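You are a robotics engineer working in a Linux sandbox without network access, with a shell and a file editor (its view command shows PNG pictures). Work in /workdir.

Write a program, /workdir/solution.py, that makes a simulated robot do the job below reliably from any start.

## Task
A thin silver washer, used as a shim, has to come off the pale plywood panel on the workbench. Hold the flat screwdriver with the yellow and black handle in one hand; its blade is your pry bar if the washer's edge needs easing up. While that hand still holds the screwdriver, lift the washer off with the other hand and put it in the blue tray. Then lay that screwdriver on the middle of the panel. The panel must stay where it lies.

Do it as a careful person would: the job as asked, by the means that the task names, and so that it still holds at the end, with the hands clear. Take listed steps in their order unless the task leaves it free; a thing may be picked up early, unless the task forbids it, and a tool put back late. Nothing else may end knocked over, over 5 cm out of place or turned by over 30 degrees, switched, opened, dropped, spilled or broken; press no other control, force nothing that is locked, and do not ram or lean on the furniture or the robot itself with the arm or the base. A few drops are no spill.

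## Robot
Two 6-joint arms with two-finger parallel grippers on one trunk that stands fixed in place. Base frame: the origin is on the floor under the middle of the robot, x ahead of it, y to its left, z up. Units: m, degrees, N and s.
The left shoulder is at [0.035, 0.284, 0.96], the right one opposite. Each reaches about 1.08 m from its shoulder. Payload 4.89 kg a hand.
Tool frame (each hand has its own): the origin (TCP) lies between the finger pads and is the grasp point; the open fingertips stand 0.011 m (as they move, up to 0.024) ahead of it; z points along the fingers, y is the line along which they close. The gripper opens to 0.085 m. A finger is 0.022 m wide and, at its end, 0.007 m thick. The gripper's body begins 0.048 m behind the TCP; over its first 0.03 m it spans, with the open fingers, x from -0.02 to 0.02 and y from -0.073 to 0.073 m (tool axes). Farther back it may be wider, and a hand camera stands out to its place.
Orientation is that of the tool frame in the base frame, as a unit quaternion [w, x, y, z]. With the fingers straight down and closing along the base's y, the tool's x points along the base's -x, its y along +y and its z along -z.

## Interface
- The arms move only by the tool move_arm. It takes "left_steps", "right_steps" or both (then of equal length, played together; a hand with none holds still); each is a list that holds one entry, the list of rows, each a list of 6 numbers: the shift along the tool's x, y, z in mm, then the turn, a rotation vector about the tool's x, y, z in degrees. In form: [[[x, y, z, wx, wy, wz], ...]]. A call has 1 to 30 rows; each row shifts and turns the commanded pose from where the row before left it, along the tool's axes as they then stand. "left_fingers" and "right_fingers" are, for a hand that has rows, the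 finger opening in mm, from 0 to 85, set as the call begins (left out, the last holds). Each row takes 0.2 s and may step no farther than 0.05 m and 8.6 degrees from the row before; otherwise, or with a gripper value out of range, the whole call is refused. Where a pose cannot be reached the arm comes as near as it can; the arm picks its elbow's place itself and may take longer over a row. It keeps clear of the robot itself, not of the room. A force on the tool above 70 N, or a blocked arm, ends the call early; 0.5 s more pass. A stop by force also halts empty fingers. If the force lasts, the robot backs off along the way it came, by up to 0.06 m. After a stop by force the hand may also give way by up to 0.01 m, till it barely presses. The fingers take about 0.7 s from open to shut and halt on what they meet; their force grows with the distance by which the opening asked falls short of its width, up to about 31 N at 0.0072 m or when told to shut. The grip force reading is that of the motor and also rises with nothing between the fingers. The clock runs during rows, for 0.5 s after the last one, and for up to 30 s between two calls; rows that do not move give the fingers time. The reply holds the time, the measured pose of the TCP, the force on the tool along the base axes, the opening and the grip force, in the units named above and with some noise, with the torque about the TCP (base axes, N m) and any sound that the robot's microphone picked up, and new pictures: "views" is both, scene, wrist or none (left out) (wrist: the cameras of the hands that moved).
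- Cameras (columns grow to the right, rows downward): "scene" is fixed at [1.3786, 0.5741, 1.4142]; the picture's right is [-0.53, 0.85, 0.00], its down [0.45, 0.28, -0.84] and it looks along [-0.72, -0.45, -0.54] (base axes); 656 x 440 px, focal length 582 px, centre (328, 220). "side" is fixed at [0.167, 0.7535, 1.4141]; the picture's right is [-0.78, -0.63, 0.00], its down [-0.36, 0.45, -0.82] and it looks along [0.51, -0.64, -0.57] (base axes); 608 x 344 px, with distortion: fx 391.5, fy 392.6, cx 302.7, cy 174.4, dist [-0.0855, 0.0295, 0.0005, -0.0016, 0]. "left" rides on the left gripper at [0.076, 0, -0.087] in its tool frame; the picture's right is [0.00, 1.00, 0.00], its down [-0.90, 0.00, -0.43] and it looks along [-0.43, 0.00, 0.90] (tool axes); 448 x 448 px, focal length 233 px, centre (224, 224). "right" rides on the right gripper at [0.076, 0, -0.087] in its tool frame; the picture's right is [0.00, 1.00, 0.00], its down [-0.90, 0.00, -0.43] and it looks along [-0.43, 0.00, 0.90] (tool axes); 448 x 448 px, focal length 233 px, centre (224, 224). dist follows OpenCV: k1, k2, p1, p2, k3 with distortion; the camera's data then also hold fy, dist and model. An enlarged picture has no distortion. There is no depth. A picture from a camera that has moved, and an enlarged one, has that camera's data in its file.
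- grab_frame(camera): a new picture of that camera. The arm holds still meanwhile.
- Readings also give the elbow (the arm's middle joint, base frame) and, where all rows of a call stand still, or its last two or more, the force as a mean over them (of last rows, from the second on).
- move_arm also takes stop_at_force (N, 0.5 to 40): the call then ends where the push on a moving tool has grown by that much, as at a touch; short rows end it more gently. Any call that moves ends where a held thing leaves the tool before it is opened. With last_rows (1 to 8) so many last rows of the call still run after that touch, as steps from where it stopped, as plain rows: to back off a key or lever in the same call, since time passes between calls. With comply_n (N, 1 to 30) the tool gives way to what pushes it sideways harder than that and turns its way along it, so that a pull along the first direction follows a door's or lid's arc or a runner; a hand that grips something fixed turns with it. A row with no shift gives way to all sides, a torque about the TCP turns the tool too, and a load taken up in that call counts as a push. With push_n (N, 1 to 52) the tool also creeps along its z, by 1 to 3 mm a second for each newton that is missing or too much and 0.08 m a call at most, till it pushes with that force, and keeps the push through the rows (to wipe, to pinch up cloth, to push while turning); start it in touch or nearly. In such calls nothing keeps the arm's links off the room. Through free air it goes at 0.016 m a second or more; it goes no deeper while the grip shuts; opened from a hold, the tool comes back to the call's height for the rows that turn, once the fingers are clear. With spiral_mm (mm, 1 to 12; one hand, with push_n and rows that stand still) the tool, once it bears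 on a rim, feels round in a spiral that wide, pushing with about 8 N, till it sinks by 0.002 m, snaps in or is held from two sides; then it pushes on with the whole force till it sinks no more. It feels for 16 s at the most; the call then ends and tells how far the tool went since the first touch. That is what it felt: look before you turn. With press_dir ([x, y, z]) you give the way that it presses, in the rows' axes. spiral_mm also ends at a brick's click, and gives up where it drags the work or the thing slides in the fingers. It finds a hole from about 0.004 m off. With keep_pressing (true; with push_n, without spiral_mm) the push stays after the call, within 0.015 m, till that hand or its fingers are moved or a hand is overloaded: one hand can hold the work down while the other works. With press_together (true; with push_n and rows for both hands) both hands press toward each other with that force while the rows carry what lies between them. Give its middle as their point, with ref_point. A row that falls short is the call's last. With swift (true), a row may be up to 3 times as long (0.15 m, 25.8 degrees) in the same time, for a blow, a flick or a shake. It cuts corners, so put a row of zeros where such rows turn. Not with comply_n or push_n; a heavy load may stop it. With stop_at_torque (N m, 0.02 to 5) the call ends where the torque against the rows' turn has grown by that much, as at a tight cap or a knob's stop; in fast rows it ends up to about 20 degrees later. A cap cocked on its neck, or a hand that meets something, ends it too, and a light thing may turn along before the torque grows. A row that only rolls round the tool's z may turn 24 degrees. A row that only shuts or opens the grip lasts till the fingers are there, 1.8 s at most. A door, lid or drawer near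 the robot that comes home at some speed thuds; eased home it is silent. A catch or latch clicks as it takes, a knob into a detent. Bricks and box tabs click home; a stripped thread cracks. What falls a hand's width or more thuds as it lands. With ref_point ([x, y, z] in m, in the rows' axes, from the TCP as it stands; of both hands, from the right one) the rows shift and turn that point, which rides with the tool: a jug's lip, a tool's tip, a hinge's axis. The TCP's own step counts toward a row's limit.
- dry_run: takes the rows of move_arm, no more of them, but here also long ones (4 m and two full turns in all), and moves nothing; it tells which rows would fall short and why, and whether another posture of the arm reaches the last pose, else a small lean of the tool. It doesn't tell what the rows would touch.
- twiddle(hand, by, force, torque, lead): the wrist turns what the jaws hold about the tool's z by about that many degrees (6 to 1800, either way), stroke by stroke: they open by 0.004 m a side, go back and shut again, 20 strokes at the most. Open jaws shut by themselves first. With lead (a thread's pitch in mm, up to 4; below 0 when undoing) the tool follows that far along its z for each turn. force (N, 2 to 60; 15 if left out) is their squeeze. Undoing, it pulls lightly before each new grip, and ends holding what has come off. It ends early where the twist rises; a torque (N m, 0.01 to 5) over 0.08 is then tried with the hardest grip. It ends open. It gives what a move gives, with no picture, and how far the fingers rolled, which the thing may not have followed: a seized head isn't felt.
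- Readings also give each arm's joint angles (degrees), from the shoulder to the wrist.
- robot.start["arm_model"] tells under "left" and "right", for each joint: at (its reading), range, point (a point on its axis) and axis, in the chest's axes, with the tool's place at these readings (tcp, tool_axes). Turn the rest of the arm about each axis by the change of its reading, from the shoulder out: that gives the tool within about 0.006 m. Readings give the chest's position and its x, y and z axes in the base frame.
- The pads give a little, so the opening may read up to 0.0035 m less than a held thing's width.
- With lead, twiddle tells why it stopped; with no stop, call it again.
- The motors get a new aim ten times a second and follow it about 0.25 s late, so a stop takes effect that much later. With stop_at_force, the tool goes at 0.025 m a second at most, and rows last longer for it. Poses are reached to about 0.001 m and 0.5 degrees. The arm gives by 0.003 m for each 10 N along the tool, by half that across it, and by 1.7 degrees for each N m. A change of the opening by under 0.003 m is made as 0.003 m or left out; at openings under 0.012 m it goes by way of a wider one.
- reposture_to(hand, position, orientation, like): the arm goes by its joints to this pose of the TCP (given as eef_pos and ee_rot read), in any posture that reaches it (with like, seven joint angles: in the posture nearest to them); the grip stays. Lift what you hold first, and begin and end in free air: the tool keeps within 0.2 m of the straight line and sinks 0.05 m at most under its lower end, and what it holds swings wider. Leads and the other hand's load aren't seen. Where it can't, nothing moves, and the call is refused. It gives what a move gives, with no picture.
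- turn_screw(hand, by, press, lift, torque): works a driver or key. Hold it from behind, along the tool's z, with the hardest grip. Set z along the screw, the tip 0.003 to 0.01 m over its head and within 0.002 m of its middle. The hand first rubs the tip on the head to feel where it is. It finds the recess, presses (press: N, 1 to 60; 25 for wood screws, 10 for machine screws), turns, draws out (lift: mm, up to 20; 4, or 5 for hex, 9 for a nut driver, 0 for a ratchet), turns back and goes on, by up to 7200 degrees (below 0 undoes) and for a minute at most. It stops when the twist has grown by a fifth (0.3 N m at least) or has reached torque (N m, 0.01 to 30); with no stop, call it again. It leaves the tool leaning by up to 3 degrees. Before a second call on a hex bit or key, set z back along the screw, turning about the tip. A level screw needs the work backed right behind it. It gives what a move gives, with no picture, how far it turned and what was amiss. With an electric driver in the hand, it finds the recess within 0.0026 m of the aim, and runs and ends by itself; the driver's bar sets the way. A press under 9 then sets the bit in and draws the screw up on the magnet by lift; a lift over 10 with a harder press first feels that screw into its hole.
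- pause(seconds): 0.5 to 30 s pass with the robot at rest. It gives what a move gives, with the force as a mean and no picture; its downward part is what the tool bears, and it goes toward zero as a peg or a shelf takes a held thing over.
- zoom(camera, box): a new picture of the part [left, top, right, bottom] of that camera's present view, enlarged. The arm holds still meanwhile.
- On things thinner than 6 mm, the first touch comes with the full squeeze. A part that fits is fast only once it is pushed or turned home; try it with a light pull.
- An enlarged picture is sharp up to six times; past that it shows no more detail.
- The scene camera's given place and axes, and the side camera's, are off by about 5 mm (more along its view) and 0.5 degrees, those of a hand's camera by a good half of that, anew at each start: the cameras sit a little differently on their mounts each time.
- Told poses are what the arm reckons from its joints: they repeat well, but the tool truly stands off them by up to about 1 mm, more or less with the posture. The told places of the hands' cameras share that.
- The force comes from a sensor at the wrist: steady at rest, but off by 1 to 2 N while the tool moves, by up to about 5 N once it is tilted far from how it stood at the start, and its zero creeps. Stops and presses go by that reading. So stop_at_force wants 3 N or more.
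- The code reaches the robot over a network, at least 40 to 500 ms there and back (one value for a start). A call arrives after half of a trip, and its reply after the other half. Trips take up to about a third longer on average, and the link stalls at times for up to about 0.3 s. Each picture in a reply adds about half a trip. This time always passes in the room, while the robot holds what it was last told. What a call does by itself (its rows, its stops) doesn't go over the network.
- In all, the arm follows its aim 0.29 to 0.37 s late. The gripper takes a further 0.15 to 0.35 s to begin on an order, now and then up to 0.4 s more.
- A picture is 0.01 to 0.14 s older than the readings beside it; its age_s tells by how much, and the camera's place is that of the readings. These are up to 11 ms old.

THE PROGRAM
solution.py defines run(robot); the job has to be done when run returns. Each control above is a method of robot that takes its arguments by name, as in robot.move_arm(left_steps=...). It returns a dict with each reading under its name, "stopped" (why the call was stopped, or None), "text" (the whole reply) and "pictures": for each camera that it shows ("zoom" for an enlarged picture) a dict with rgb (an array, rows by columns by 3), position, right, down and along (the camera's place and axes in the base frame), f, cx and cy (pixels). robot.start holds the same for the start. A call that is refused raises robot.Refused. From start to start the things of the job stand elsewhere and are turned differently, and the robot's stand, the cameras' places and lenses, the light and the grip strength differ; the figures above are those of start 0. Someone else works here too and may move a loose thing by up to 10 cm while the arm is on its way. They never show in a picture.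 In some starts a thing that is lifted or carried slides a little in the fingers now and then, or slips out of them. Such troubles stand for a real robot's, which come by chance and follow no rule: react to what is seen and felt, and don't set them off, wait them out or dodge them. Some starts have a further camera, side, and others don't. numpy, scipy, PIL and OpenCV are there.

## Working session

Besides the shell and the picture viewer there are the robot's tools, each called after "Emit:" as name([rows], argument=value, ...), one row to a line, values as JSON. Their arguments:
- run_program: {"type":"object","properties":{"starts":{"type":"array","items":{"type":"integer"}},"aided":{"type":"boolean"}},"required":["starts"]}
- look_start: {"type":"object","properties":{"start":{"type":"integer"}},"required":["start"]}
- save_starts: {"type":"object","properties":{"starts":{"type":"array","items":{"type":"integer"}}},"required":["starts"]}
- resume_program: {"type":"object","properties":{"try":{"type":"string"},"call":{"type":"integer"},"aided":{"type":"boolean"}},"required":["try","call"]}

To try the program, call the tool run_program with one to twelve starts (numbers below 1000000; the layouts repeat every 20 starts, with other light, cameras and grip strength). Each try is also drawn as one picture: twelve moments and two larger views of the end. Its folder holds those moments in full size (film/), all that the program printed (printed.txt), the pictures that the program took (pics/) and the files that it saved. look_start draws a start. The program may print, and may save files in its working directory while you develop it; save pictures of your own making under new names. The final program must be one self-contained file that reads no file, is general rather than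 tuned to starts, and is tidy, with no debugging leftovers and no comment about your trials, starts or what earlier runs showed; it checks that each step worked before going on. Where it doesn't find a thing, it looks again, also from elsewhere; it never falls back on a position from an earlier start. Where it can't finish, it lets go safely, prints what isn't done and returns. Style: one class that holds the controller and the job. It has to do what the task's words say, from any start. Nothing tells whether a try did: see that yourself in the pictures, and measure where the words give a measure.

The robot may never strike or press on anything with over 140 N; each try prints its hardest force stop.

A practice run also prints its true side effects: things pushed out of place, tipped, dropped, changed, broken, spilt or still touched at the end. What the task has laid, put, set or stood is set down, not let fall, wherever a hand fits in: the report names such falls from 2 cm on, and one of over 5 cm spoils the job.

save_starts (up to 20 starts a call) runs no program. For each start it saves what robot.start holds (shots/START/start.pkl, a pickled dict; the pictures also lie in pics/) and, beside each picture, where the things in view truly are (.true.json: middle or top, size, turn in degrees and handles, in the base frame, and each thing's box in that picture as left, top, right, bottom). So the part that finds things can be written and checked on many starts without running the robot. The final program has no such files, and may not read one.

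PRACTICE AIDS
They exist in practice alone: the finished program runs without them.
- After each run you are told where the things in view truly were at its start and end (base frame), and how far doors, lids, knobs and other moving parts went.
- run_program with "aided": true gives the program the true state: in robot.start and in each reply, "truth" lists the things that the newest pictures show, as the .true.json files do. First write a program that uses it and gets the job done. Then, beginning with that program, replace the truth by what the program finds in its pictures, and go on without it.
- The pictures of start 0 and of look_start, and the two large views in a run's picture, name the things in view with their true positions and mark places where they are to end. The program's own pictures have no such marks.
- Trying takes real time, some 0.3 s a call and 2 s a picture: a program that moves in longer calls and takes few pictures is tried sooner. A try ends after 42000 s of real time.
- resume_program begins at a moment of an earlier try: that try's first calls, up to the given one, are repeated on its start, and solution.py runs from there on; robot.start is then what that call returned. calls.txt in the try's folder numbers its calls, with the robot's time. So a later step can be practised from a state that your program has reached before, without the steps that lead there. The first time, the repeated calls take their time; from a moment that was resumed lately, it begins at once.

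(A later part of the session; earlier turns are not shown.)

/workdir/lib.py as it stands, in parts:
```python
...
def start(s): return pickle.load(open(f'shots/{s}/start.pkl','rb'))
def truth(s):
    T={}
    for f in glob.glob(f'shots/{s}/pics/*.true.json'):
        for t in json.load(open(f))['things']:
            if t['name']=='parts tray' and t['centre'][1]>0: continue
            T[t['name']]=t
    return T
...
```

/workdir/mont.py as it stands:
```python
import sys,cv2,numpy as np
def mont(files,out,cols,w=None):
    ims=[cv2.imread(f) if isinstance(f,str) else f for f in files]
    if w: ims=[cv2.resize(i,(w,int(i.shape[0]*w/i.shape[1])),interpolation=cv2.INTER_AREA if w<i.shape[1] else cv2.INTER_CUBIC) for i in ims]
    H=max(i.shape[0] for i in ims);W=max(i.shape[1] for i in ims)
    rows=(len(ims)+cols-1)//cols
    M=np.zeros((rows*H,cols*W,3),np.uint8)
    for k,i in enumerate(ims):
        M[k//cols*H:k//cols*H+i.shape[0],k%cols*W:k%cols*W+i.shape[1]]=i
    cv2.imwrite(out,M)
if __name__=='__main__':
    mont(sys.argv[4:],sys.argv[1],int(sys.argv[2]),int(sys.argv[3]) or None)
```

```bash
cd /workdir && cut -c1-200 runs/006_start22/log.txt | grep -v "fit panel\|fit tray" | sed -n 8,125p
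```

```text
      bench 0.7525 {'left': ([-4.0, 0.5, 3.7], 0.78), 'right': ([4.0, -3.0, -3.6], 0.73)}
      fit screwdriver camz=1.169 lev=0.7635 half=0.33 [0.6693 0.372 ] yaw=103.0 score=0.82 
      fit screwdriver camz=1.169 lev=0.7525 half=0.03 [0.6747 0.3707] yaw=103.0 score=0.84 
  14.8 left  n=14 f=0.085 [0.6883, 0.311, 0.8628] yaw=-77 F=[-0.8, 0.0, 0.3] wL=0.0853 wR=0.0853   
      fit screwdriver camz=0.945 lev=0.7525 half=0.13 [0.6818 0.3727] yaw=461.0 score=0.78 
  17.0 left  n= 4 f=0.05 [0.6933, 0.3138, 0.8193] yaw=-79 F=[-0.6, 0.1, 0.1] wL=0.0505 wR=0.0853   
      fit screwdriver camz=0.902 lev=0.7525 half=0.03 [0.6818 0.3727] yaw=0.0 score=0.00 
  18.3 left  n= 2 f=None [0.6932, 0.3139, 0.8728] yaw=-79 F=[0.1, 0.5, 0.1] wL=0.0505 wR=0.0853   
  21.8 left  n=14 f=0.085 [0.5817, 0.3727, 1.1028] yaw=-0 F=[0.2, 0.1, 0.0] wL=0.0853 wR=0.0853   
      fit screwdriver camz=1.171 lev=0.7635 half=0.33 [0.7507 0.3773] yaw=102.0 score=0.77 
      fit screwdriver camz=1.171 lev=0.7525 half=0.03 [0.7573 0.376 ] yaw=102.0 score=0.78 
  26.7 left  n=14 f=0.085 [0.7706, 0.3179, 0.8618] yaw=-78 F=[-0.3, 0.0, 0.5] wL=0.0853 wR=0.0853   
      fit screwdriver camz=0.945 lev=0.7525 half=0.13 [0.7693 0.3787] yaw=100.0 score=0.76 
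  29.0 left  n= 4 f=0.05 [0.7796, 0.3194, 0.8194] yaw=-80 F=[-0.2, 0.3, 0.0] wL=0.0505 wR=0.0853   
      fit screwdriver camz=0.903 lev=0.7525 half=0.03 [0.7707 0.3787] yaw=99.0 score=0.76 
  30.3 left  n= 1 f=None [0.7799, 0.3195, 0.8154] yaw=-81 F=[0.0, 0.1, 0.2] wL=0.0505 wR=0.0853   
  36.0 left  n=30 f=None [0.7807, 0.3193, 0.7708] yaw=-81 F=[0.0, 0.5, 0.7] wL=0.0505 wR=0.0853 TOUCH stopped in row 25 (left hand): the force on the tool changed by as much as was asked; the commande
  37.0 left  n= 1 f=None [0.7808, 0.3193, 0.776] yaw=-81 F=[0.3, 0.2, -0.1] wL=0.0505 wR=0.0853   
  39.2 left  n= 5 f=0.0 [0.7806, 0.3192, 0.7758] yaw=-81 F=[-0.1, 0.0, 0.0] wL=0.0335 wR=0.0853   
  40.7 left  n= 4 f=None [0.7804, 0.319, 0.8123] yaw=-81 F=[0.2, 0.0, -1.2] wL=0.0335 wR=0.0853   
  44.0 left  n=13 f=None [0.7274, 0.5005, 0.8136] yaw=-81 F=[-0.1, -0.3, -0.9] wL=0.0335 wR=0.0853   
  49.7 left  n=25 f=None [0.7276, 0.5001, 0.8137] yaw=90 F=[-0.1, -0.2, -0.9] wL=0.0335 wR=0.0853   
   look right
      fit washer camz=1.176 lev=0.7611 half=0.16 [ 0.7203 -0.0757] yaw=0.0 score=10.37 
  53.9 right n=10 f=0.085 [0.7201, -0.0757, 0.8708] yaw=-0 F=[-0.3, -0.1, 0.3] wL=0.0335 wR=0.0853   
      fit washer camz=0.961 lev=0.7611 half=0.13 [ 0.7193 -0.0767] yaw=0.0 score=21.46 
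  56.4 right n= 5 f=0.034 [0.7198, -0.0767, 0.8021] yaw=-0 F=[-0.1, 0.0, 0.1] wL=0.0335 wR=0.034   
      fit washer camz=0.892 lev=0.7611 half=0.03 [ 0.7193 -0.0767] yaw=0.0 score=15.41 
  57.5 right n= 1 f=None [0.719, -0.0764, 0.7985] yaw=0 F=[0.2, 0.1, 0.3] wL=0.0335 wR=0.034   
  60.0 right n=20 f=None [0.7188, -0.0765, 0.7845] yaw=0 F=[0.1, -0.6, 0.6] wL=0.0335 wR=0.034 TOUCH stopped in row 9 (right hand): the force on the tool changed by as much as was asked; the commanded
  61.1 right n= 2 f=None [0.7188, -0.0765, 0.7845] yaw=0 F=[-0.7, -0.7, 2.8] wL=0.0335 wR=0.034   
  63.4 right n= 5 f=0.021 [0.7188, -0.0764, 0.7853] yaw=0 F=[-0.2, -0.6, 5.1] wL=0.0335 wR=0.0235   
  64.8 right n= 3 f=None [0.7187, -0.0762, 0.8096] yaw=0 F=[0.0, 0.1, -0.5] wL=0.0335 wR=0.0235   
  67.9 right n=12 f=None [0.6722, -0.3652, 0.8134] yaw=-0 F=[0.6, 0.0, 0.1] wL=0.0335 wR=0.0235   
  72.7 right n=24 f=None [0.6723, -0.365, 0.7795] yaw=-0 F=[0.4, 0.2, 0.5] wL=0.0335 wR=0.0235 TOUCH stopped in row 20 (right hand): the force on the tool changed by as much as was asked; the commande
  74.8 right n= 5 f=0.0375 [0.6723, -0.365, 0.7795] yaw=-0 F=[0.4, -0.1, 0.0] wL=0.0335 wR=0.0381   
  76.1 right n= 3 f=None [0.6719, -0.3653, 0.8198] yaw=-0 F=[-0.4, -0.1, -0.4] wL=0.0335 wR=0.0381   
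  77.8 right n= 5 f=0.085 [0.6715, -0.3647, 0.8804] yaw=-0 F=[-0.1, 0.0, -0.4] wL=0.0335 wR=0.0853   
      fit washer camz=0.959 lev=0.7525 half=0.08 [ 0.6769 -0.3643] yaw=0.0 score=30.27 
  81.9 right n=15 f=0.085 [0.6565, -0.0647, 1.1001] yaw=-0 F=[0.6, -0.3, -0.5] wL=0.0335 wR=0.0853   
  85.0 right n=11 f=None [0.5784, -0.3658, 1.0996] yaw=0 F=[0.2, 0.1, 0.0] wL=0.0335 wR=0.0853   
  91.3 left  n=30 f=None [0.7549, 0.088, 0.8131] yaw=90 F=[-0.3, 0.3, -0.1] wL=0.0167 wR=0.0853  stopped in row 29 (left hand): the held thing left the tool; the commanded pose is now the measured one
  93.6 left  n= 5 f=0.030699999999999998 [0.7547, 0.0877, 0.813] yaw=90 F=[-0.1, 0.3, -0.2] wL=0.0308 wR=0.0853   
  94.9 left  n= 3 f=None [0.7549, 0.088, 0.8533] yaw=90 F=[-0.4, 0.3, -0.4] wL=0.0308 wR=0.0853   
  98.6 left  n=15 f=0.085 [0.6545, 0.0275, 1.1002] yaw=0 F=[-0.1, 0.0, 0.0] wL=0.0853 wR=0.0853   
      fit screwdriver camz=1.169 lev=0.7615 half=0.33 [0.7427 0.0787] yaw=267.0 score=0.82 
 103.2 left  n=15 f=0.085 [0.7457, 0.1382, 0.8713] yaw=87 F=[-0.5, -0.1, 0.1] wL=0.0853 wR=0.0853   
      fit screwdriver camz=0.954 lev=0.7615 half=0.13 [0.7507 0.0783] yaw=270.0 score=0.79 
 105.4 left  n= 4 f=0.05 [0.7502, 0.1378, 0.8277] yaw=90 F=[0.1, -0.7, 0.4] wL=0.0505 wR=0.0853   
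      fit screwdriver camz=0.910 lev=0.7615 half=0.03 [0.7507 0.0783] yaw=270.0 score=0.74 
 106.8 left  n= 1 f=None [0.7509, 0.1387, 0.8244] yaw=90 F=[0.3, 0.4, 0.0] wL=0.0505 wR=0.0853   
 112.4 left  n=30 f=None [0.7514, 0.1387, 0.7816] yaw=90 F=[-0.6, 0.0, 0.4] wL=0.0505 wR=0.0853 TOUCH stopped in row 24 (left hand): the force on the tool changed by as much as was asked; the commande
 113.3 left  n= 1 f=None [0.7511, 0.1387, 0.7864] yaw=90 F=[-0.4, -0.3, -0.4] wL=0.0505 wR=0.0853   
 115.7 left  n= 5 f=0.0 [0.7512, 0.1387, 0.7865] yaw=90 F=[-1.0, 0.1, -0.2] wL=0.0335 wR=0.0853   
 117.5 left  n= 3 f=None [0.7506, 0.1388, 0.815] yaw=90 F=[-0.2, 0.1, -0.3] wL=0.0 wR=0.0853  stopped in row 3 (left hand): the held thing left the tool; the commanded pose is now the measured one 
 119.6 left  n= 5 f=0.014 [0.7506, 0.1388, 0.8151] yaw=90 F=[-0.3, -0.2, -0.5] wL=0.014 wR=0.0853   
 120.9 left  n= 3 f=None [0.7503, 0.139, 0.8555] yaw=90 F=[0.1, 0.3, -0.3] wL=0.014 wR=0.0853   
 124.6 left  n=15 f=0.085 [0.6504, 0.0777, 1.1002] yaw=0 F=[-0.2, -0.1, 0.4] wL=0.0853 wR=0.0853   
      fit screwdriver camz=1.169 lev=0.7615 half=0.33 [0.7421 0.0816] yaw=262.0 score=0.83 
 129.0 left  n=14 f=0.085 [0.751, 0.1405, 0.871] yaw=82 F=[-0.3, -0.5, 0.1] wL=0.0853 wR=0.0853   
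      fit screwdriver camz=0.954 lev=0.7615 half=0.13 [0.7501 0.0816] yaw=265.0 score=0.80 
 131.2 left  n= 4 f=0.05 [0.7548, 0.1413, 0.8285] yaw=85 F=[0.3, 0.3, -0.3] wL=0.0505 wR=0.0853   
      fit screwdriver camz=0.911 lev=0.7615 half=0.03 [0.7501 0.0816] yaw=265.0 score=0.74 
 132.5 left  n= 1 f=None [0.7561, 0.1417, 0.8234] yaw=85 F=[0.0, 0.4, -0.3] wL=0.0505 wR=0.0853   
 137.9 left  n=30 f=None [0.7558, 0.1417, 0.7817] yaw=85 F=[-0.1, -0.1, -0.4] wL=0.0505 wR=0.0853 TOUCH stopped in row 24 (left hand): the force on the tool changed by as much as was asked; the comman
 138.8 left  n= 1 f=None [0.7554, 0.1421, 0.7863] yaw=85 F=[-0.7, 0.2, -0.4] wL=0.0505 wR=0.0853   
 141.1 left  n= 5 f=0.0 [0.7553, 0.142, 0.7864] yaw=85 F=[-1.0, 0.0, 0.0] wL=0.0332 wR=0.0853   
 142.8 left  n= 3 f=None [0.7556, 0.1421, 0.8146] yaw=85 F=[-0.3, 1.0, 2.4] wL=0.0 wR=0.0853  stopped in row 3 (left hand): the held thing left the tool; the commanded pose is now the measured one 
 144.9 left  n= 5 f=0.014 [0.7554, 0.1419, 0.8153] yaw=85 F=[-0.6, 0.3, 1.5] wL=0.014 wR=0.0853   
 146.2 left  n= 3 f=None [0.7555, 0.1417, 0.8546] yaw=85 F=[0.0, 0.1, 0.0] wL=0.014 wR=0.0853   
 149.9 left  n=15 f=0.085 [0.6514, 0.0833, 1.1007] yaw=0 F=[-0.3, 0.2, 0.5] wL=0.0853 wR=0.0853   
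      fit screwdriver camz=1.169 lev=0.7615 half=0.33 [0.7533 0.0827] yaw=280.0 score=0.84 
 154.3 left  n=14 f=0.085 [0.7436, 0.1414, 0.8715] yaw=-80 F=[-0.9, 0.4, -0.7] wL=0.0853 wR=0.0853   
      fit screwdriver camz=0.955 lev=0.7615 half=0.13 [0.7609 0.0887] yaw=282.0 score=0.85 
 156.6 left  n= 4 f=0.05 [0.748, 0.1475, 0.8284] yaw=-78 F=[-0.1, 0.0, 0.0] wL=0.05 wR=0.0853   
      fit screwdriver camz=0.911 lev=0.7615 half=0.03 [0.7609 0.0887] yaw=282.0 score=0.83 
 157.8 left  n= 1 f=None [0.7477, 0.1473, 0.8245] yaw=-78 F=[-0.2, 0.0, 0.2] wL=0.05 wR=0.0853   
 163.2 left  n=30 f=None [0.7484, 0.1471, 0.7818] yaw=-78 F=[-0.4, 0.0, 1.1] wL=0.05 wR=0.0853 TOUCH stopped in row 23 (left hand): the force on the tool changed by as much as was asked; the commanded
 164.1 left  n= 1 f=None [0.7483, 0.1471, 0.7872] yaw=-78 F=[0.1, -0.1, -0.6] wL=0.05 wR=0.0853   
 166.2 left  n= 5 f=0.0 [0.7482, 0.1471, 0.7871] yaw=-78 F=[-0.2, 0.1, -0.5] wL=0.0335 wR=0.0853   
 167.8 left  n= 3 f=None [0.7482, 0.1471, 0.8134] yaw=-78 F=[-0.1, 0.3, -0.5] wL=0.0224 wR=0.0853  stopped in row 3 (left hand): the held thing left the tool; the commanded pose is now the measured on
 169.9 left  n= 7 f=None [0.7578, 0.045, 0.8133] yaw=-78 F=[-0.4, 0.2, 0.0] wL=0.0 wR=0.0853   
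 172.0 left  n= 5 f=0.014 [0.7576, 0.0448, 0.8131] yaw=-78 F=[-0.2, 0.2, -0.3] wL=0.014 wR=0.0853   
 173.3 left  n= 3 f=None [0.7571, 0.0449, 0.8534] yaw=-78 F=[-0.3, 0.0, -0.6] wL=0.014 wR=0.0853   
 176.9 left  n=14 f=0.085 [0.6716, -0.0138, 1.1008] yaw=0 F=[-0.6, -0.2, -0.4] wL=0.0848 wR=0.0853   
      fit screwdriver camz=1.169 lev=0.7615 half=0.33 [0.7507 0.08  ] yaw=277.0 score=0.84 
 181.2 left  n=14 f=0.085 [0.7434, 0.1399, 0.8713] yaw=-83 F=[-0.1, 0.2, -0.3] wL=0.0848 wR=0.0853   
      fit screwdriver camz=0.954 lev=0.7615 half=0.13 [0.7587 0.0867] yaw=279.0 score=0.86 
 183.5 left  n= 4 f=0.05 [0.7492, 0.1463, 0.8278] yaw=-81 F=[0.1, 0.2, 0.7] wL=0.05 wR=0.0853   
      fit screwdriver camz=0.911 lev=0.7615 half=0.03 [0.7587 0.0867] yaw=279.0 score=0.84 
 184.8 left  n= 1 f=None [0.749, 0.1452, 0.825] yaw=-81 F=[-0.2, 0.4, 0.5] wL=0.05 wR=0.0853   
 190.2 left  n=30 f=None [0.7493, 0.1453, 0.7818] yaw=-81 F=[-0.2, 0.2, 1.2] wL=0.05 wR=0.0853 TOUCH stopped in row 23 (left hand): the force on the tool changed by as much as was asked; the commanded
 191.1 left  n= 1 f=None [0.7492, 0.1454, 0.7873] yaw=-81 F=[-0.2, 0.0, -0.1] wL=0.05 wR=0.0853   
 193.3 left  n= 5 f=0.0 [0.7491, 0.1454, 0.7871] yaw=-81 F=[-0.2, 0.1, 0.2] wL=0.0332 wR=0.0853   
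 194.6 left  n= 3 f=None [0.7491, 0.1453, 0.8133] yaw=-81 F=[-0.5, -0.3, -1.4] wL=0.0332 wR=0.0853   
 196.2 left  n= 7 f=None [0.754, 0.0767, 0.8133] yaw=-81 F=[-0.1, -0.2, 0.1] wL=0.0 wR=0.0853  stopped in row 5 (left hand): the held thing left the tool; the commanded pose is now the measured one 
 198.3 left  n= 5 f=0.014 [0.7542, 0.0763, 0.8128] yaw=-81 F=[-0.2, 0.6, -0.1] wL=0.014 wR=0.0853   
 199.7 left  n= 3 f=None [0.7534, 0.0766, 0.8527] yaw=-81 F=[-0.1, 0.0, -0.4] wL=0.014 wR=0.0853   
 203.2 left  n=14 f=0.085 [0.6645, 0.0184, 1.1016] yaw=-0 F=[0.3, 0.1, 0.0] wL=0.0853 wR=0.0853   
      fit screwdriver camz=1.170 lev=0.7615 half=0.33 [0.7507 0.0613] yaw=276.0 score=0.83 
 207.9 left  n=15 f=0.085 [0.7445, 0.1209, 0.8709] yaw=-84 F=[0.3, 0.2, 0.6] wL=0.0853 wR=0.0853   
      fit screwdriver camz=0.954 lev=0.7615 half=0.13 [0.7573 0.0667] yaw=279.0 score=0.84 
 210.3 left  n= 4 f=0.05 [0.7476, 0.1257, 0.8284] yaw=-81 F=[-0.2, 0.3, 0.0] wL=0.0505 wR=0.0853   
      fit screwdriver camz=0.911 lev=0.7615 half=0.03 [0.7573 0.0667] yaw=279.0 score=0.83 
 211.7 left  n= 1 f=None [0.748, 0.1264, 0.8246] yaw=-81 F=[-0.2, 0.1, 0.4] wL=0.0505 wR=0.0853   
 217.1 left  n=30 f=None [0.7485, 0.1261, 0.7815] yaw=-81 F=[-0.3, 0.2, 0.9] wL=0.0505 wR=0.0853 TOUCH stopped in row 24 (left hand): the force on the tool changed by as much as was asked; the command
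 218.0 left  n= 1 f=None [0.7486, 0.1262, 0.7869] yaw=-81 F=[-0.2, -0.2, -0.4] wL=0.0505 wR=0.0853   
 220.3 left  n= 5 f=0.0 [0.7486, 0.1263, 0.7869] yaw=-81 F=[0.1, -0.1, -0.6] wL=0.0335 wR=0.0853   
 221.7 left  n= 3 f=None [0.7483, 0.1264, 0.8134] yaw=-81 F=[-0.1, -0.4, -1.2] wL=0.0335 wR=0.0853   
 223.6 left  n= 6 f=None [0.7568, 0.0449, 0.8133] yaw=-81 F=[-0.5, 0.4, -1.1] wL=0.0335 wR=0.0853   
 224.7 left  n= 2 f=None [0.7578, 0.0454, 0.8143] yaw=-90 F=[0.0, 0.4, -1.0] wL=0.0335 wR=0.0853   
 228.6 left  n=26 f=None [0.7573, 0.0453, 0.7868] yaw=-90 F=[-0.4, 0.2, 1.0] wL=0.0335 wR=0.0853 TOUCH stopped in row 16 (left hand): the force on the tool changed by as much as was asked; the command
 230.8 left  n= 5 f=0.0475 [0.7573, 0.0453, 0.7868] yaw=-90 F=[0.0, 0.2, 0.3] wL=0.0475 wR=0.0853   
 232.1 left  n= 3 f=None [0.7578, 0.0461, 0.8268] yaw=-90 F=[0.0, 0.0, -0.5] wL=0.0475 wR=0.0853   
 233.8 left  n= 5 f=0.085 [0.7578, 0.0454, 0.8902] yaw=-90 F=[0.0, 0.0, -0.6] wL=0.0853 wR=0.0853   
      fit screwdriver camz=0.973 lev=0.7615 half=0.12 [ 0.7573 -0.0147] yaw=269.0 score=0.86 
 236.0 left  n= 3 f=None [0.7578, 0.0454, 0.9508] yaw=-90 F=[0.2, 0.5, 0.0] wL=0.0853 wR=0.0853   
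 237.0 right n= 1 f=None [0.5782, -0.3657, 1.0996] yaw=0 F=[-0.1, -0.5, 0.1] wL=0.0853 wR=0.0853   
```

View /workdir/runs/006_start22/film.png

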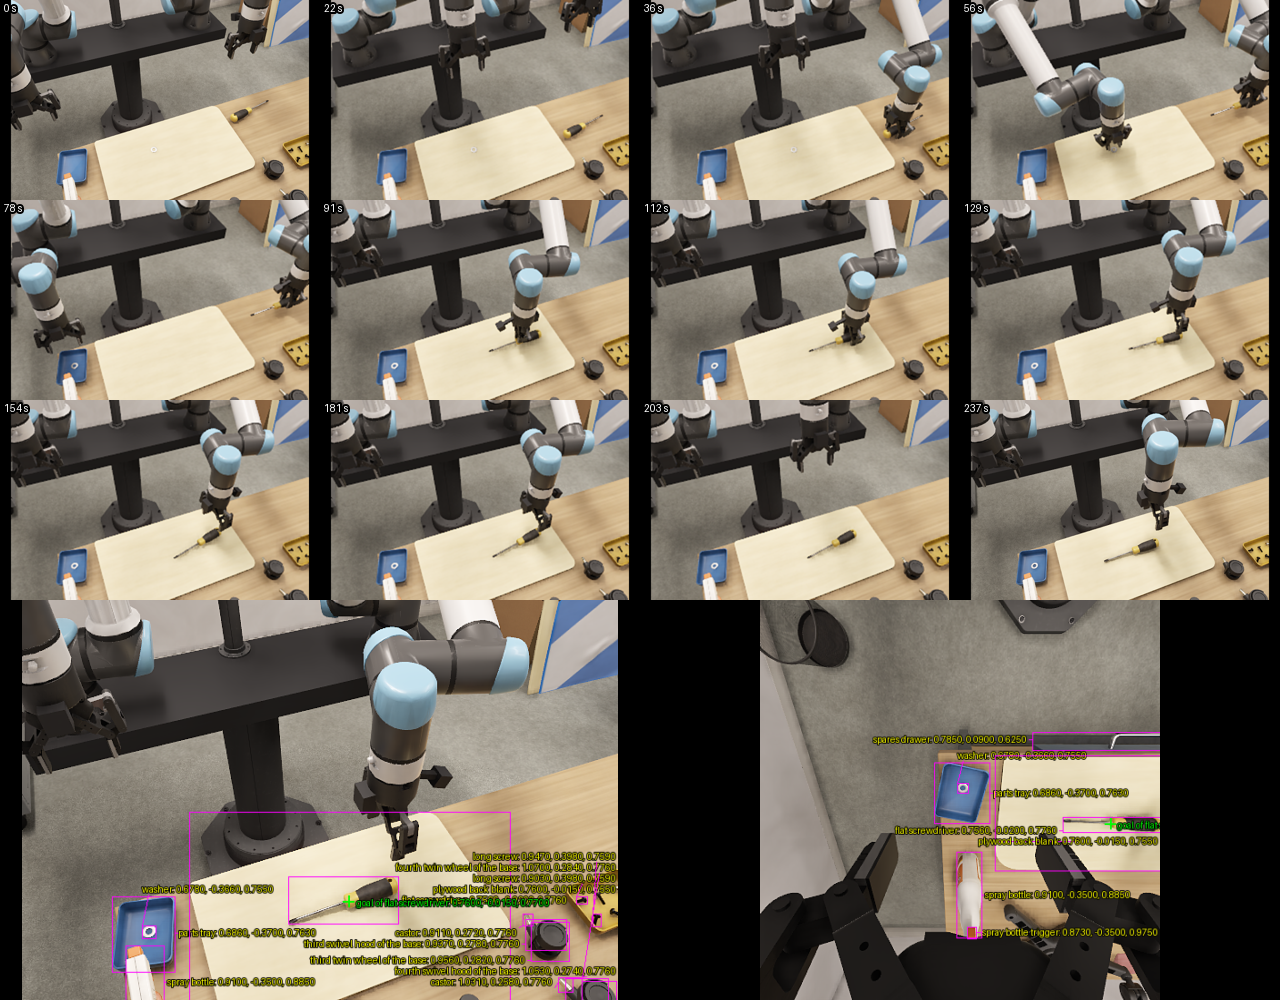

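```bash
cd /workdir && cut -c1-190 runs/006_start25/log.txt | grep -v "fit panel" | sed -n 14,75p; echo; cut -c1-190 runs/006_start21/log.txt | tail -22
```

```text
      fit screwdriver camz=1.170 lev=0.7525 half=0.03 [0.7124 0.4744] yaw=21.0 score=0.82 
  14.2 left  n=11 f=0.085 [0.6568, 0.4533, 0.8621] yaw=21 F=[-0.5, 0.3, -0.5] wL=0.0852 wR=0.0852   
      fit screwdriver camz=0.943 lev=0.7525 half=0.13 [0.7129 0.4741] yaw=380.0 score=0.81 
  16.8 left  n= 4 f=0.05 [0.6565, 0.4532, 0.8193] yaw=20 F=[-0.4, 0.4, 0.5] wL=0.0504 wR=0.0852   
      fit screwdriver camz=0.900 lev=0.7525 half=0.03 [0.7115 0.4741] yaw=20.0 score=0.76 
  18.0 left  n= 1 f=None [0.6548, 0.453, 0.8151] yaw=20 F=[0.1, 1.6, 0.5] wL=0.0504 wR=0.0852   
  23.5 left  n=30 f=None [0.6549, 0.454, 0.7712] yaw=20 F=[-0.5, 0.2, 0.9] wL=0.0504 wR=0.0852 TOUCH stopped in row 24 (left hand): the force on the tool changed by as much as was asked; the
  24.4 left  n= 1 f=None [0.6549, 0.4537, 0.7762] yaw=20 F=[-0.6, 0.1, -1.0] wL=0.0504 wR=0.0852   
  26.5 left  n= 5 f=0.0 [0.6549, 0.4538, 0.7762] yaw=20 F=[-1.4, -0.2, -0.8] wL=0.0336 wR=0.0852   
  28.0 left  n= 4 f=None [0.6547, 0.454, 0.8129] yaw=20 F=[-0.8, 0.1, -1.9] wL=0.0336 wR=0.0852   
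  29.9 left  n= 6 f=None [0.7241, 0.5005, 0.8141] yaw=20 F=[-1.5, 0.2, -1.7] wL=0.0336 wR=0.0852   
  33.8 left  n=16 f=None [0.7243, 0.5008, 0.8141] yaw=-90 F=[0.4, 0.1, -1.9] wL=0.0336 wR=0.0852   
   look right
      fit tray camz=1.170 lev=0.7505 half=0.33 [ 0.7267 -0.3453] yaw=90.0 score=0.98 
      fit washer camz=1.170 lev=0.7615 half=0.16 [ 0.7207 -0.2107] yaw=0.0 score=20.72 
  38.4 right n=12 f=0.085 [0.7211, -0.2111, 0.8712] yaw=-0 F=[-0.2, 0.1, 0.1] wL=0.0336 wR=0.0852   
      fit washer camz=0.954 lev=0.7615 half=0.13 [ 0.7207 -0.2127] yaw=0.0 score=22.66 
  40.9 right n= 5 f=0.034 [0.7206, -0.2128, 0.8029] yaw=-0 F=[0.1, -0.1, 0.5] wL=0.0336 wR=0.0343   
      fit washer camz=0.886 lev=0.7615 half=0.03 [ 0.7197 -0.2127] yaw=0.0 score=16.25 
  42.0 right n= 1 f=None [0.7198, -0.212, 0.7987] yaw=0 F=[0.3, 0.3, 0.7] wL=0.0336 wR=0.0343   
  44.5 right n=20 f=None [0.7199, -0.2127, 0.7844] yaw=0 F=[0.6, 0.1, 1.1] wL=0.0336 wR=0.0343 TOUCH stopped in row 10 (right hand): the force on the tool changed by as much as was asked; th
  45.6 right n= 2 f=None [0.7199, -0.2127, 0.7843] yaw=0 F=[0.3, 0.2, 3.1] wL=0.0336 wR=0.0343   
  47.9 right n= 5 f=0.021 [0.7201, -0.2128, 0.785] yaw=0 F=[-0.5, -0.1, 4.9] wL=0.0336 wR=0.0233   
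  49.2 right n= 3 f=None [0.7196, -0.2128, 0.8102] yaw=0 F=[0.1, 0.4, -0.1] wL=0.0336 wR=0.0233   
  51.1 right n= 7 f=None [0.7146, -0.3457, 0.8114] yaw=-0 F=[0.1, 1.2, -0.1] wL=0.0336 wR=0.0187  stopped in row 7 (right hand): the held thing left the tool; the commanded pose is now the m
  53.1 right n= 5 f=0.0327 [0.7149, -0.3454, 0.8119] yaw=-0 F=[0.0, 0.9, -0.1] wL=0.0336 wR=0.0329   
  54.4 right n= 3 f=None [0.7141, -0.3458, 0.852] yaw=-0 F=[0.4, 0.0, 0.0] wL=0.0336 wR=0.0329   
  56.5 right n= 4 f=0.085 [0.7142, -0.3459, 0.8798] yaw=0 F=[-0.1, 1.0, 0.0] wL=0.0336 wR=0.0852   
      fit tray camz=0.951 lev=0.7504 half=0.03 [ 0.7267 -0.3493] yaw=90.0 score=0.99 
      fit washer camz=0.951 lev=0.7524 half=0.08 [ 0.7191 -0.3498] yaw=0.0 score=28.60 
  60.6 right n=15 f=0.085 [0.6547, -0.0642, 1.1004] yaw=-0 F=[-0.1, 0.3, -0.3] wL=0.0336 wR=0.0852   
  63.7 right n=11 f=None [0.578, -0.3646, 1.1001] yaw=0 F=[-0.3, 0.3, 0.0] wL=0.0336 wR=0.0852   
  69.4 left  n=30 f=None [0.7521, 0.1285, 0.8131] yaw=-90 F=[-1.0, 0.9, -0.1] wL=0.0 wR=0.0852  stopped in row 26 (left hand): the held thing left the tool; the commanded pose is now the mea
  71.5 left  n= 5 f=0.014 [0.7522, 0.1283, 0.813] yaw=-90 F=[-0.8, 0.7, 0.1] wL=0.0139 wR=0.0852   
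  72.8 left  n= 3 f=None [0.7524, 0.1285, 0.853] yaw=-90 F=[-0.1, 0.3, -1.3] wL=0.0139 wR=0.0852   
  76.5 left  n=15 f=0.085 [0.6527, 0.068, 1.1006] yaw=-0 F=[-0.1, 0.4, -1.6] wL=0.0852 wR=0.0852   
      fit screwdriver camz=1.168 lev=0.7614 half=0.33 [0.7387 0.1117] yaw=268.0 score=0.85 
  81.1 left  n=15 f=0.085 [0.7406, 0.1723, 0.8712] yaw=88 F=[-1.4, 0.1, -0.5] wL=0.0852 wR=0.0852   
      fit screwdriver camz=0.952 lev=0.7614 half=0.13 [0.7467 0.113 ] yaw=270.0 score=0.79 
  83.3 left  n= 4 f=0.05 [0.7466, 0.1729, 0.8285] yaw=90 F=[-0.1, 0.7, -1.0] wL=0.0504 wR=0.0852   
      fit screwdriver camz=0.910 lev=0.7614 half=0.03 [0.748  0.1143] yaw=271.0 score=0.72 
  84.6 left  n= 1 f=None [0.7466, 0.1741, 0.8238] yaw=91 F=[0.0, -0.3, -0.7] wL=0.0504 wR=0.0852   
  89.9 left  n=30 f=None [0.7468, 0.1739, 0.7823] yaw=91 F=[-1.2, 0.8, 2.0] wL=0.0504 wR=0.0852 TOUCH stopped in row 24 (left hand): the force on the tool changed by as much as was asked; th
  90.8 left  n= 1 f=None [0.7466, 0.1739, 0.7864] yaw=91 F=[-1.1, 1.2, -1.2] wL=0.0504 wR=0.0852   
  93.2 left  n= 5 f=0.0 [0.7467, 0.174, 0.7866] yaw=91 F=[-1.1, 1.0, -0.5] wL=0.0336 wR=0.0852   
  94.5 left  n= 3 f=None [0.7464, 0.1741, 0.8139] yaw=91 F=[-0.4, 1.0, -2.4] wL=0.0336 wR=0.0852   
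  96.1 left  n= 9 f=None [0.7541, 0.0948, 0.814] yaw=91 F=[-0.8, 0.8, -0.5] wL=0.0 wR=0.0852  stopped in row 6 (left hand): the held thing left the tool; the commanded pose is now the measur
  98.2 left  n= 5 f=0.014 [0.7541, 0.0947, 0.8136] yaw=91 F=[-0.6, 1.0, -0.4] wL=0.0139 wR=0.0852   
  99.6 left  n= 3 f=None [0.7538, 0.0945, 0.854] yaw=91 F=[-0.8, 0.4, -1.1] wL=0.0139 wR=0.0852   
 103.5 left  n=16 f=0.085 [0.655, 0.0345, 1.1] yaw=0 F=[-0.4, 1.3, -0.5] wL=0.0847 wR=0.0852   
      fit screwdriver camz=1.167 lev=0.7614 half=0.33 [0.7413 0.0827] yaw=267.0 score=0.87 
 108.0 left  n=15 f=0.085 [0.7457, 0.1427, 0.8719] yaw=87 F=[-0.7, 0.8, -0.1] wL=0.0847 wR=0.0852   
      fit screwdriver camz=0.953 lev=0.7614 half=0.13 [0.7493 0.085 ] yaw=269.0 score=0.80 
 110.3 left  n= 4 f=0.05 [0.7506, 0.1447, 0.8279] yaw=89 F=[-0.6, 0.2, 0.4] wL=0.0499 wR=0.0852   
      fit screwdriver camz=0.909 lev=0.7614 half=0.03 [0.7493 0.085 ] yaw=269.0 score=0.73 
 111.6 left  n= 1 f=None [0.7509, 0.1448, 0.8241] yaw=89 F=[-0.5, 0.8, 0.5] wL=0.0499 wR=0.0852   
 117.0 left  n=30 f=None [0.7509, 0.1447, 0.7819] yaw=89 F=[-0.4, 0.7, 0.2] wL=0.0499 wR=0.0852 TOUCH stopped in row 24 (left hand): the force on the tool changed by as much as was asked; th
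 117.9 left  n= 1 f=None [0.7506, 0.1449, 0.7872] yaw=89 F=[-0.7, 0.3, -0.7] wL=0.0499 wR=0.0852   
 120.2 left  n= 5 f=0.0 [0.7506, 0.1449, 0.7871] yaw=89 F=[-1.1, 1.2, -0.5] wL=0.0336 wR=0.0852   
 121.5 left  n= 3 f=None [0.7506, 0.1448, 0.8133] yaw=89 F=[-0.9, 0.5, -1.4] wL=0.0336 wR=0.0852   
 123.6 left  n= 7 f=None [0.7576, 0.0449, 0.8128] yaw=89 F=[-0.1, 1.0, -0.9] wL=0.0336 wR=0.0852   
 124.5 left  n= 1 f=None [0.7576, 0.0452, 0.8135] yaw=90 F=[-0.8, 0.2, -1.5] wL=0.0336 wR=0.0852   

  66.3 right n= 8 f=None [0.7984, -0.3658, 0.8134] yaw=-0 F=[0.3, 0.2, -0.6] wL=0.03 wR=0.0232   
      fit tray camz=0.890 lev=0.7509 half=0.15 [ 0.8107 -0.3667] yaw=159.0 score=0.63 
  71.2 right n=24 f=None [0.7973, -0.3662, 0.7798] yaw=-0 F=[0.2, -0.2, 1.4] wL=0.03 wR=0.0232 TOUCH stopped in row 20 (right hand): the force on the tool changed by as much as was asked; th
  73.4 right n= 5 f=0.0372 [0.7972, -0.3662, 0.7797] yaw=-0 F=[0.2, -0.2, 0.1] wL=0.03 wR=0.0375   
  75.0 right n= 3 f=None [0.7978, -0.3656, 0.8197] yaw=0 F=[-0.3, 0.0, -0.7] wL=0.03 wR=0.0375   
  76.7 right n= 5 f=0.085 [0.7972, -0.366, 0.8815] yaw=0 F=[0.0, 0.0, -1.0] wL=0.03 wR=0.0853   
      fit tray camz=0.957 lev=0.7509 half=0.03 [ 0.812  -0.3667] yaw=160.0 score=0.99 
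      fit washer camz=0.957 lev=0.7529 half=0.08 [ 0.8018 -0.3666] yaw=0.0 score=31.67 
  81.0 right n=15 f=0.085 [0.7087, -0.0673, 1.1006] yaw=0 F=[0.4, -0.2, -0.1] wL=0.03 wR=0.0853   
      fit panel camz=1.174 lev=0.7509 half=0.33 [ 0.808  -0.0173] yaw=90.0 score=0.85 
  84.4 right n=11 f=None [0.6269, -0.3678, 1.1012] yaw=-0 F=[-0.7, 0.3, -0.1] wL=0.03 wR=0.0853   
  91.2 left  n=30 f=None [0.8083, 0.0562, 0.8145] yaw=-90 F=[0.3, 0.0, -1.3] wL=0.03 wR=0.0853   
  92.2 left  n= 1 f=None [0.8078, 0.0437, 0.8137] yaw=-90 F=[-0.1, 0.4, -0.9] wL=0.03 wR=0.0853   
  93.3 left  n= 1 f=None [0.8082, 0.0424, 0.8135] yaw=-90 F=[0.2, 0.1, -0.9] wL=0.03 wR=0.0853   
  97.3 left  n=26 f=None [0.8077, 0.0423, 0.7875] yaw=-90 F=[0.5, 0.3, 0.6] wL=0.03 wR=0.0853 TOUCH stopped in row 16 (left hand): the force on the tool changed by as much as was asked; the 
  99.7 left  n= 5 f=0.044 [0.8077, 0.0423, 0.7876] yaw=-90 F=[0.2, -0.3, 0.6] wL=0.044 wR=0.0853   
 101.2 left  n= 3 f=None [0.8076, 0.0426, 0.8278] yaw=-90 F=[-0.2, -0.5, -0.3] wL=0.044 wR=0.0853   
 103.0 left  n= 5 f=0.085 [0.8079, 0.0427, 0.8911] yaw=-90 F=[-0.4, -1.0, -0.6] wL=0.0848 wR=0.0853   
      fit screwdriver camz=0.978 lev=0.7619 half=0.12 [ 0.808 -0.019] yaw=269.0 score=0.87 
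 105.0 left  n= 2 f=None [0.8079, 0.0426, 0.9501] yaw=-90 F=[-0.2, -0.2, -0.5] wL=0.0848 wR=0.0853   
 106.0 right n= 1 f=None [0.6277, -0.3674, 1.101] yaw=-0 F=[0.0, 0.4, -0.1] wL=0.0848 wR=0.0853   
bench 0.7509333333333333
```

```bash
cd /workdir && cut -c1-170 runs/006_start21/log.txt | grep -v "fit panel" | sed -n 10,42p; ls runs/006_start21/pics | grep png | tr '\n' ' '
```

```text
   7.5 left  n=13 f=0.085 [0.6711, 0.4797, 1.0996] yaw=-0 F=[0.6, -0.3, 0.0] wL=0.0853 wR=0.0853   
  10.9 right n=12 f=0.085 [0.7079, -0.0594, 1.099] yaw=-0 F=[0.0, -0.2, -0.4] wL=0.0853 wR=0.0853   
      bench 0.7505 {'left': ([1.9, -0.5, -0.5], 0.81), 'right': ([0.5, 2.0, -1.1], 0.85)}
      fit screwdriver camz=1.172 lev=0.7615 half=0.33 [0.752 0.48 ] yaw=345.0 score=0.80 
      fit screwdriver camz=1.172 lev=0.7505 half=0.03 [0.756 0.48 ] yaw=345.0 score=0.84 
  15.5 left  n=11 f=0.085 [0.6984, 0.4959, 0.8607] yaw=-15 F=[0.1, 0.5, 0.2] wL=0.0853 wR=0.0853   
      fit screwdriver camz=0.948 lev=0.7505 half=0.13 [0.7547 0.4827] yaw=345.0 score=0.80 
  18.0 left  n= 4 f=0.05 [0.6972, 0.4988, 0.8173] yaw=-15 F=[0.4, -0.1, 0.1] wL=0.0505 wR=0.0853   
      fit screwdriver camz=0.904 lev=0.7505 half=0.03 [0.7547 0.4827] yaw=0.0 score=0.00 
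  19.5 left  n= 2 f=None [0.6966, 0.4986, 0.8705] yaw=-15 F=[0.4, 0.2, -0.8] wL=0.0505 wR=0.0853   
  22.3 left  n=10 f=0.085 [0.654, 0.4822, 1.1] yaw=-0 F=[0.6, -0.2, -0.3] wL=0.0853 wR=0.0853   
      fit screwdriver camz=1.172 lev=0.7615 half=0.33 [0.7404 0.5578] yaw=339.0 score=0.79 
      fit screwdriver camz=1.172 lev=0.7505 half=0.03 [0.7444 0.5605] yaw=339.0 score=0.84 
  26.6 left  n=11 f=0.085 [0.6893, 0.5827, 0.8602] yaw=-21 F=[0.2, -0.2, 0.0] wL=0.0853 wR=0.0853   
      fit screwdriver camz=0.947 lev=0.7505 half=0.13 [0.7448 0.5647] yaw=340.0 score=0.82 
  29.1 left  n= 4 f=0.05 [0.6889, 0.5849, 0.8173] yaw=-20 F=[0.7, -0.3, 0.1] wL=0.0505 wR=0.0853   
      fit screwdriver camz=0.904 lev=0.7505 half=0.03 [0.7435 0.5661] yaw=340.0 score=0.78 
  30.5 left  n= 1 f=None [0.6866, 0.5866, 0.8132] yaw=-20 F=[0.6, 0.1, 0.6] wL=0.0505 wR=0.0853   
  35.9 left  n=30 f=None [0.6868, 0.5866, 0.7709] yaw=-20 F=[0.5, -0.6, 0.9] wL=0.0505 wR=0.0853 TOUCH stopped in row 23 (left hand): the force on the tool changed by as 
  37.0 left  n= 1 f=None [0.6868, 0.5865, 0.7763] yaw=-20 F=[0.2, 0.3, -0.4] wL=0.0505 wR=0.0853   
  39.5 left  n= 5 f=0.0 [0.6864, 0.5868, 0.7761] yaw=-20 F=[0.2, -0.1, -0.3] wL=0.03 wR=0.0853   
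  41.0 left  n= 4 f=None [0.6859, 0.5866, 0.8129] yaw=-20 F=[0.5, -0.3, -1.2] wL=0.03 wR=0.0853   
  43.7 left  n= 9 f=None [0.7787, 0.4978, 0.8136] yaw=-20 F=[0.0, -0.3, -1.1] wL=0.03 wR=0.0853   
  46.7 left  n=11 f=None [0.7777, 0.4976, 0.8139] yaw=-90 F=[0.2, -0.1, -1.0] wL=0.03 wR=0.0853   
   look right
      fit tray camz=1.172 lev=0.7502 half=0.33 [ 0.8093 -0.3653] yaw=161.0 score=0.99 
      fit washer camz=1.172 lev=0.7612 half=0.16 [ 0.861  -0.2023] yaw=0.0 score=26.60 
  51.7 right n=13 f=0.085 [0.8608, -0.2022, 0.8714] yaw=0 F=[0.4, 0.1, -0.1] wL=0.03 wR=0.0853   
      fit washer camz=0.959 lev=0.7612 half=0.13 [ 0.862  -0.2013] yaw=0.0 score=22.54 
  54.4 right n= 5 f=0.034 [0.8623, -0.202, 0.8022] yaw=-0 F=[0.3, 0.2, -0.3] wL=0.03 wR=0.0345   
      fit washer camz=0.890 lev=0.7612 half=0.03 [ 0.862  -0.2013] yaw=0.0 score=17.75 
  55.8 right n= 1 f=None [0.8618, -0.2009, 0.7979] yaw=-0 F=[-0.1, -0.1, -0.3] wL=0.03 wR=0.0345   
  58.4 right n=20 f=None [0.8621, -0.2007, 0.7849] yaw=-0 F=[0.0, 0.3, 0.0] wL=0.03 wR=0.0345 TOUCH stopped in row 9 (right hand): the force on the tool changed by as muc
000_left.png 000_right.png 000_scene.png 000_side.png 001_left.png 003_right.png 004_left.png 006_left.png 008_left.png 010_left.png 011_left.png 023_right.png 024_right.png 026_right.png 034_right.png 039_right.png 041_right.png 052_left.png 
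```

View /workdir/runs/006_start21/film.png

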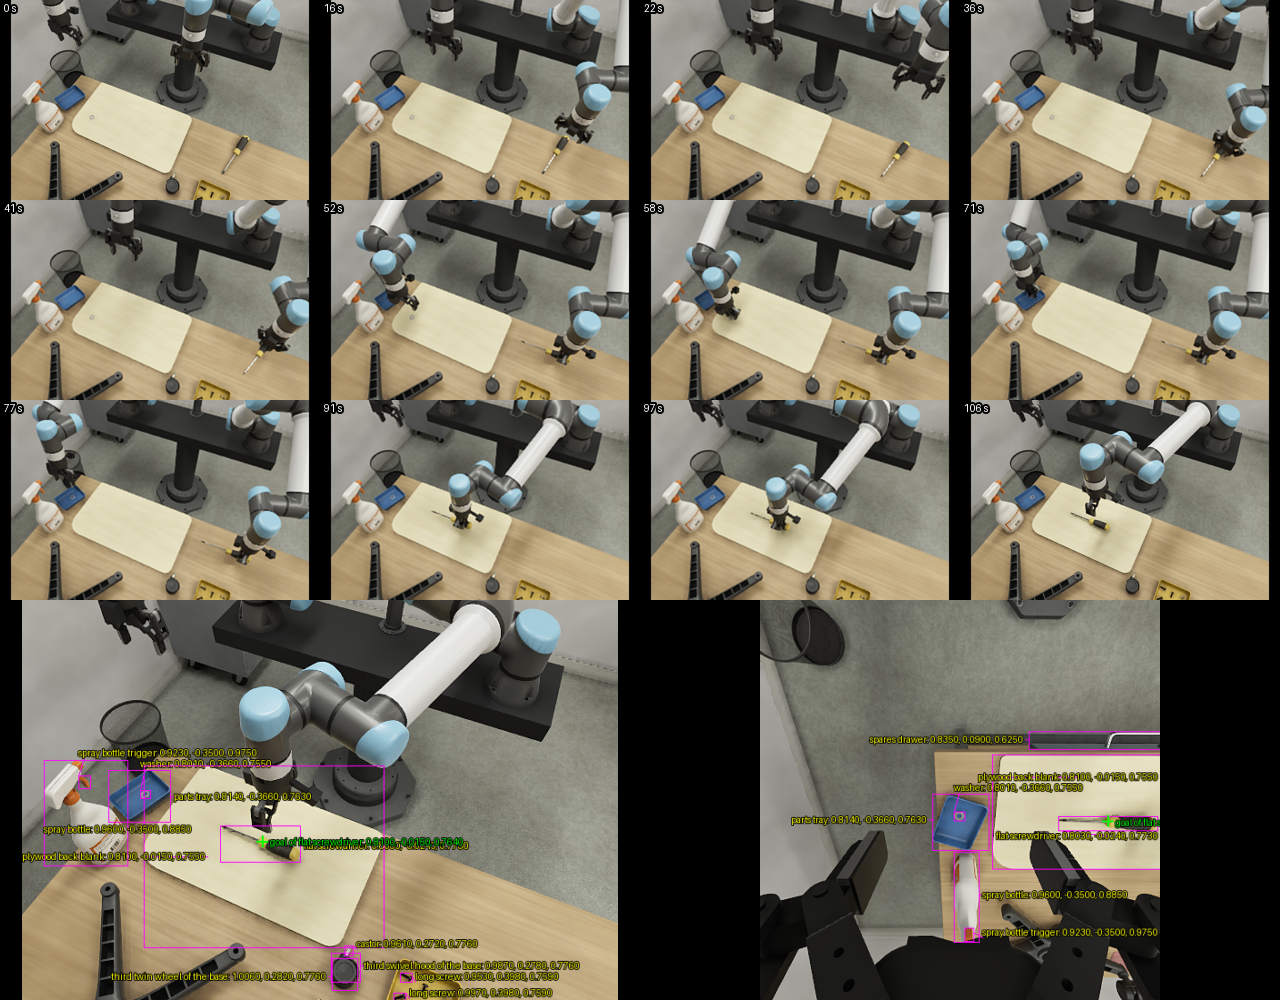

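```bash
cd /workdir && python3 - <<'EOF'
from lib import *
rng=np.random.default_rng(0); tot=0
for s in range(20):
    T=truth(s); st=start(s)
    W=np.array(T['washer']['centre'][:2]); P=np.array(T['plywood back blank']['centre'][:2]); S=np.array(T['flat screwdriver']['handles'][0][:2]); Tr=np.array(T['parts tray']['centre'][:2])
    b=lambda h:(np.array(st['chest position'])+np.array(st['arm_model'][h]['point'][0])@np.array(st['chest axes']))[:2]
    a=rng.uniform(0,6.283,5000); r=rng.uniform(.05,.1,5000); M=W+np.c_[r*np.cos(a),r*np.sin(a)]
    ok=(abs(M-P)<(.14,.25)).all(1); d=np.linalg.norm(M[ok]-b('right'),axis=1)
    tot+=(d>.91).mean()
    print(s,'W-P',(W-P).round(3),'dW %.3f'%np.linalg.norm(W-b('right')),'P(>.91) %.2f max %.3f'%((d>.91).mean(),d.max()),'dS %.3f'%np.linalg.norm(S-b('left')),'dTray %.3f'%np.linalg.norm(Tr-b('right')),'tray-P',(Tr-P).round(3),T['parts tray']['yaw'])
print(tot/20)
print(st['arm_model']['right'])
EOF
```

```text
0 W-P [ 0.07  -0.115] dW 0.807 P(>.91) 0.00 max 0.895 dS 0.639 dTray 0.670 tray-P [-0.03  -0.335] 90.0
1 W-P [ 0.053 -0.186] dW 0.832 P(>.91) 0.05 max 0.929 dS 0.646 dTray 0.756 tray-P [ 0.004 -0.351] 161.0
2 W-P [-0.039 -0.062] dW 0.745 P(>.91) 0.00 max 0.845 dS 0.643 dTray 0.628 tray-P [-0.074 -0.355] -12.0
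3 W-P [-0.089 -0.031] dW 0.674 P(>.91) 0.00 max 0.774 dS 0.685 dTray 0.645 tray-P [-0.008 -0.347] -176.0
4 W-P [0.004 0.145] dW 0.893 P(>.91) 0.44 max 0.993 dS 0.640 dTray 0.619 tray-P [-0.085 -0.338] 0.0
5 W-P [-0.038 -0.197] dW 0.694 P(>.91) 0.00 max 0.794 dS 0.603 dTray 0.674 tray-P [-0.03  -0.335] 90.0
6 W-P [-0.077 -0.026] dW 0.798 P(>.91) 0.00 max 0.897 dS 0.709 dTray 0.730 tray-P [-0.03  -0.335] 90.0
7 W-P [ 0.042 -0.089] dW 0.872 P(>.91) 0.34 max 0.971 dS 0.631 dTray 0.730 tray-P [-0.03  -0.335] 90.0
8 W-P [-0.045 -0.078] dW 0.665 P(>.91) 0.00 max 0.765 dS 0.634 dTray 0.547 tray-P [-0.103 -0.341] -10.0
9 W-P [-0.03  -0.142] dW 0.740 P(>.91) 0.00 max 0.839 dS 0.794 dTray 0.681 tray-P [-0.03  -0.335] 90.0
10 W-P [-0.057 -0.08 ] dW 0.746 P(>.91) 0.00 max 0.845 dS 0.719 dTray 0.661 tray-P [-0.089 -0.354] -179.0
11 W-P [0.038 0.036] dW 0.835 P(>.91) 0.09 max 0.935 dS 0.629 dTray 0.665 tray-P [-0.035 -0.351] 156.0
12 W-P [ 0.074 -0.183] dW 0.820 P(>.91) 0.00 max 0.907 dS 0.684 dTray 0.681 tray-P [-0.03  -0.335] 90.0
13 W-P [-0.103  0.001] dW 0.653 P(>.91) 0.00 max 0.752 dS 0.519 dTray 0.620 tray-P [-0.03  -0.335] 90.0
14 W-P [-0.118 -0.177] dW 0.561 P(>.91) 0.00 max 0.661 dS 0.620 dTray 0.549 tray-P [-0.101 -0.352] 173.0
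15 W-P [-0.042 -0.082] dW 0.733 P(>.91) 0.00 max 0.833 dS 0.589 dTray 0.674 tray-P [-0.03  -0.335] 90.0
16 W-P [-0.001  0.01 ] dW 0.770 P(>.91) 0.00 max 0.870 dS 0.711 dTray 0.624 tray-P [-0.03  -0.335] 90.0
17 W-P [-0.122 -0.156] dW 0.629 P(>.91) 0.00 max 0.729 dS 0.592 dTray 0.674 tray-P [-0.03  -0.335] 90.0
18 W-P [-0.028 -0.172] dW 0.696 P(>.91) 0.00 max 0.796 dS 0.630 dTray 0.627 tray-P [-0.073 -0.35 ] 0.0
19 W-P [ 0.043 -0.004] dW 0.889 P(>.91) 0.42 max 0.988 dS 0.798 dTray 0.698 tray-P [-0.054 -0.349] -160.0
0.06759128823517611
{'at': [1.63, 8.66, 0.0, 91.82, 100.5, 89.99, 1.62], 'range': [[-170.0, 170.0], [-95.0, 112.0], [0.0, 0.0], [2.0, 164.0], [-66.0, 273.0], [-170.0, 170.0], [-175.0, 175.0]], 'point': [[0.06, -0.42, 0.0], [0.0561, -0.2821, 0.0], [0.0561, -0.2821, 0.0], [0.1238, -0.4112, 0.4202], [0.5091, -0.4002, 0.3489], [0.5055, -0.2733, 0.3489], [0.6054, -0.2704, 0.2489]], 'axis': [[0.0, 0.0, 1.0], [-0.0285, 0.9996, 0.0], [0.0, 0.0, 0.0], [-0.0285, 0.9996, 0.0], [0.0285, -0.9996, 0.0], [-0.9996, -0.0285, -0.0003], [0.0003, 0.0003, -1.0]], 'slides': [False, False, False, False, False, False, False], 'tcp': [0.6055, -0.2704, 0.1068], 'tool_axes': [[-1.0, -0.0001, -0.0003], [-0.0001, 1.0, 0.0003], [0.0003, 0.0003, -1.0]]}
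```

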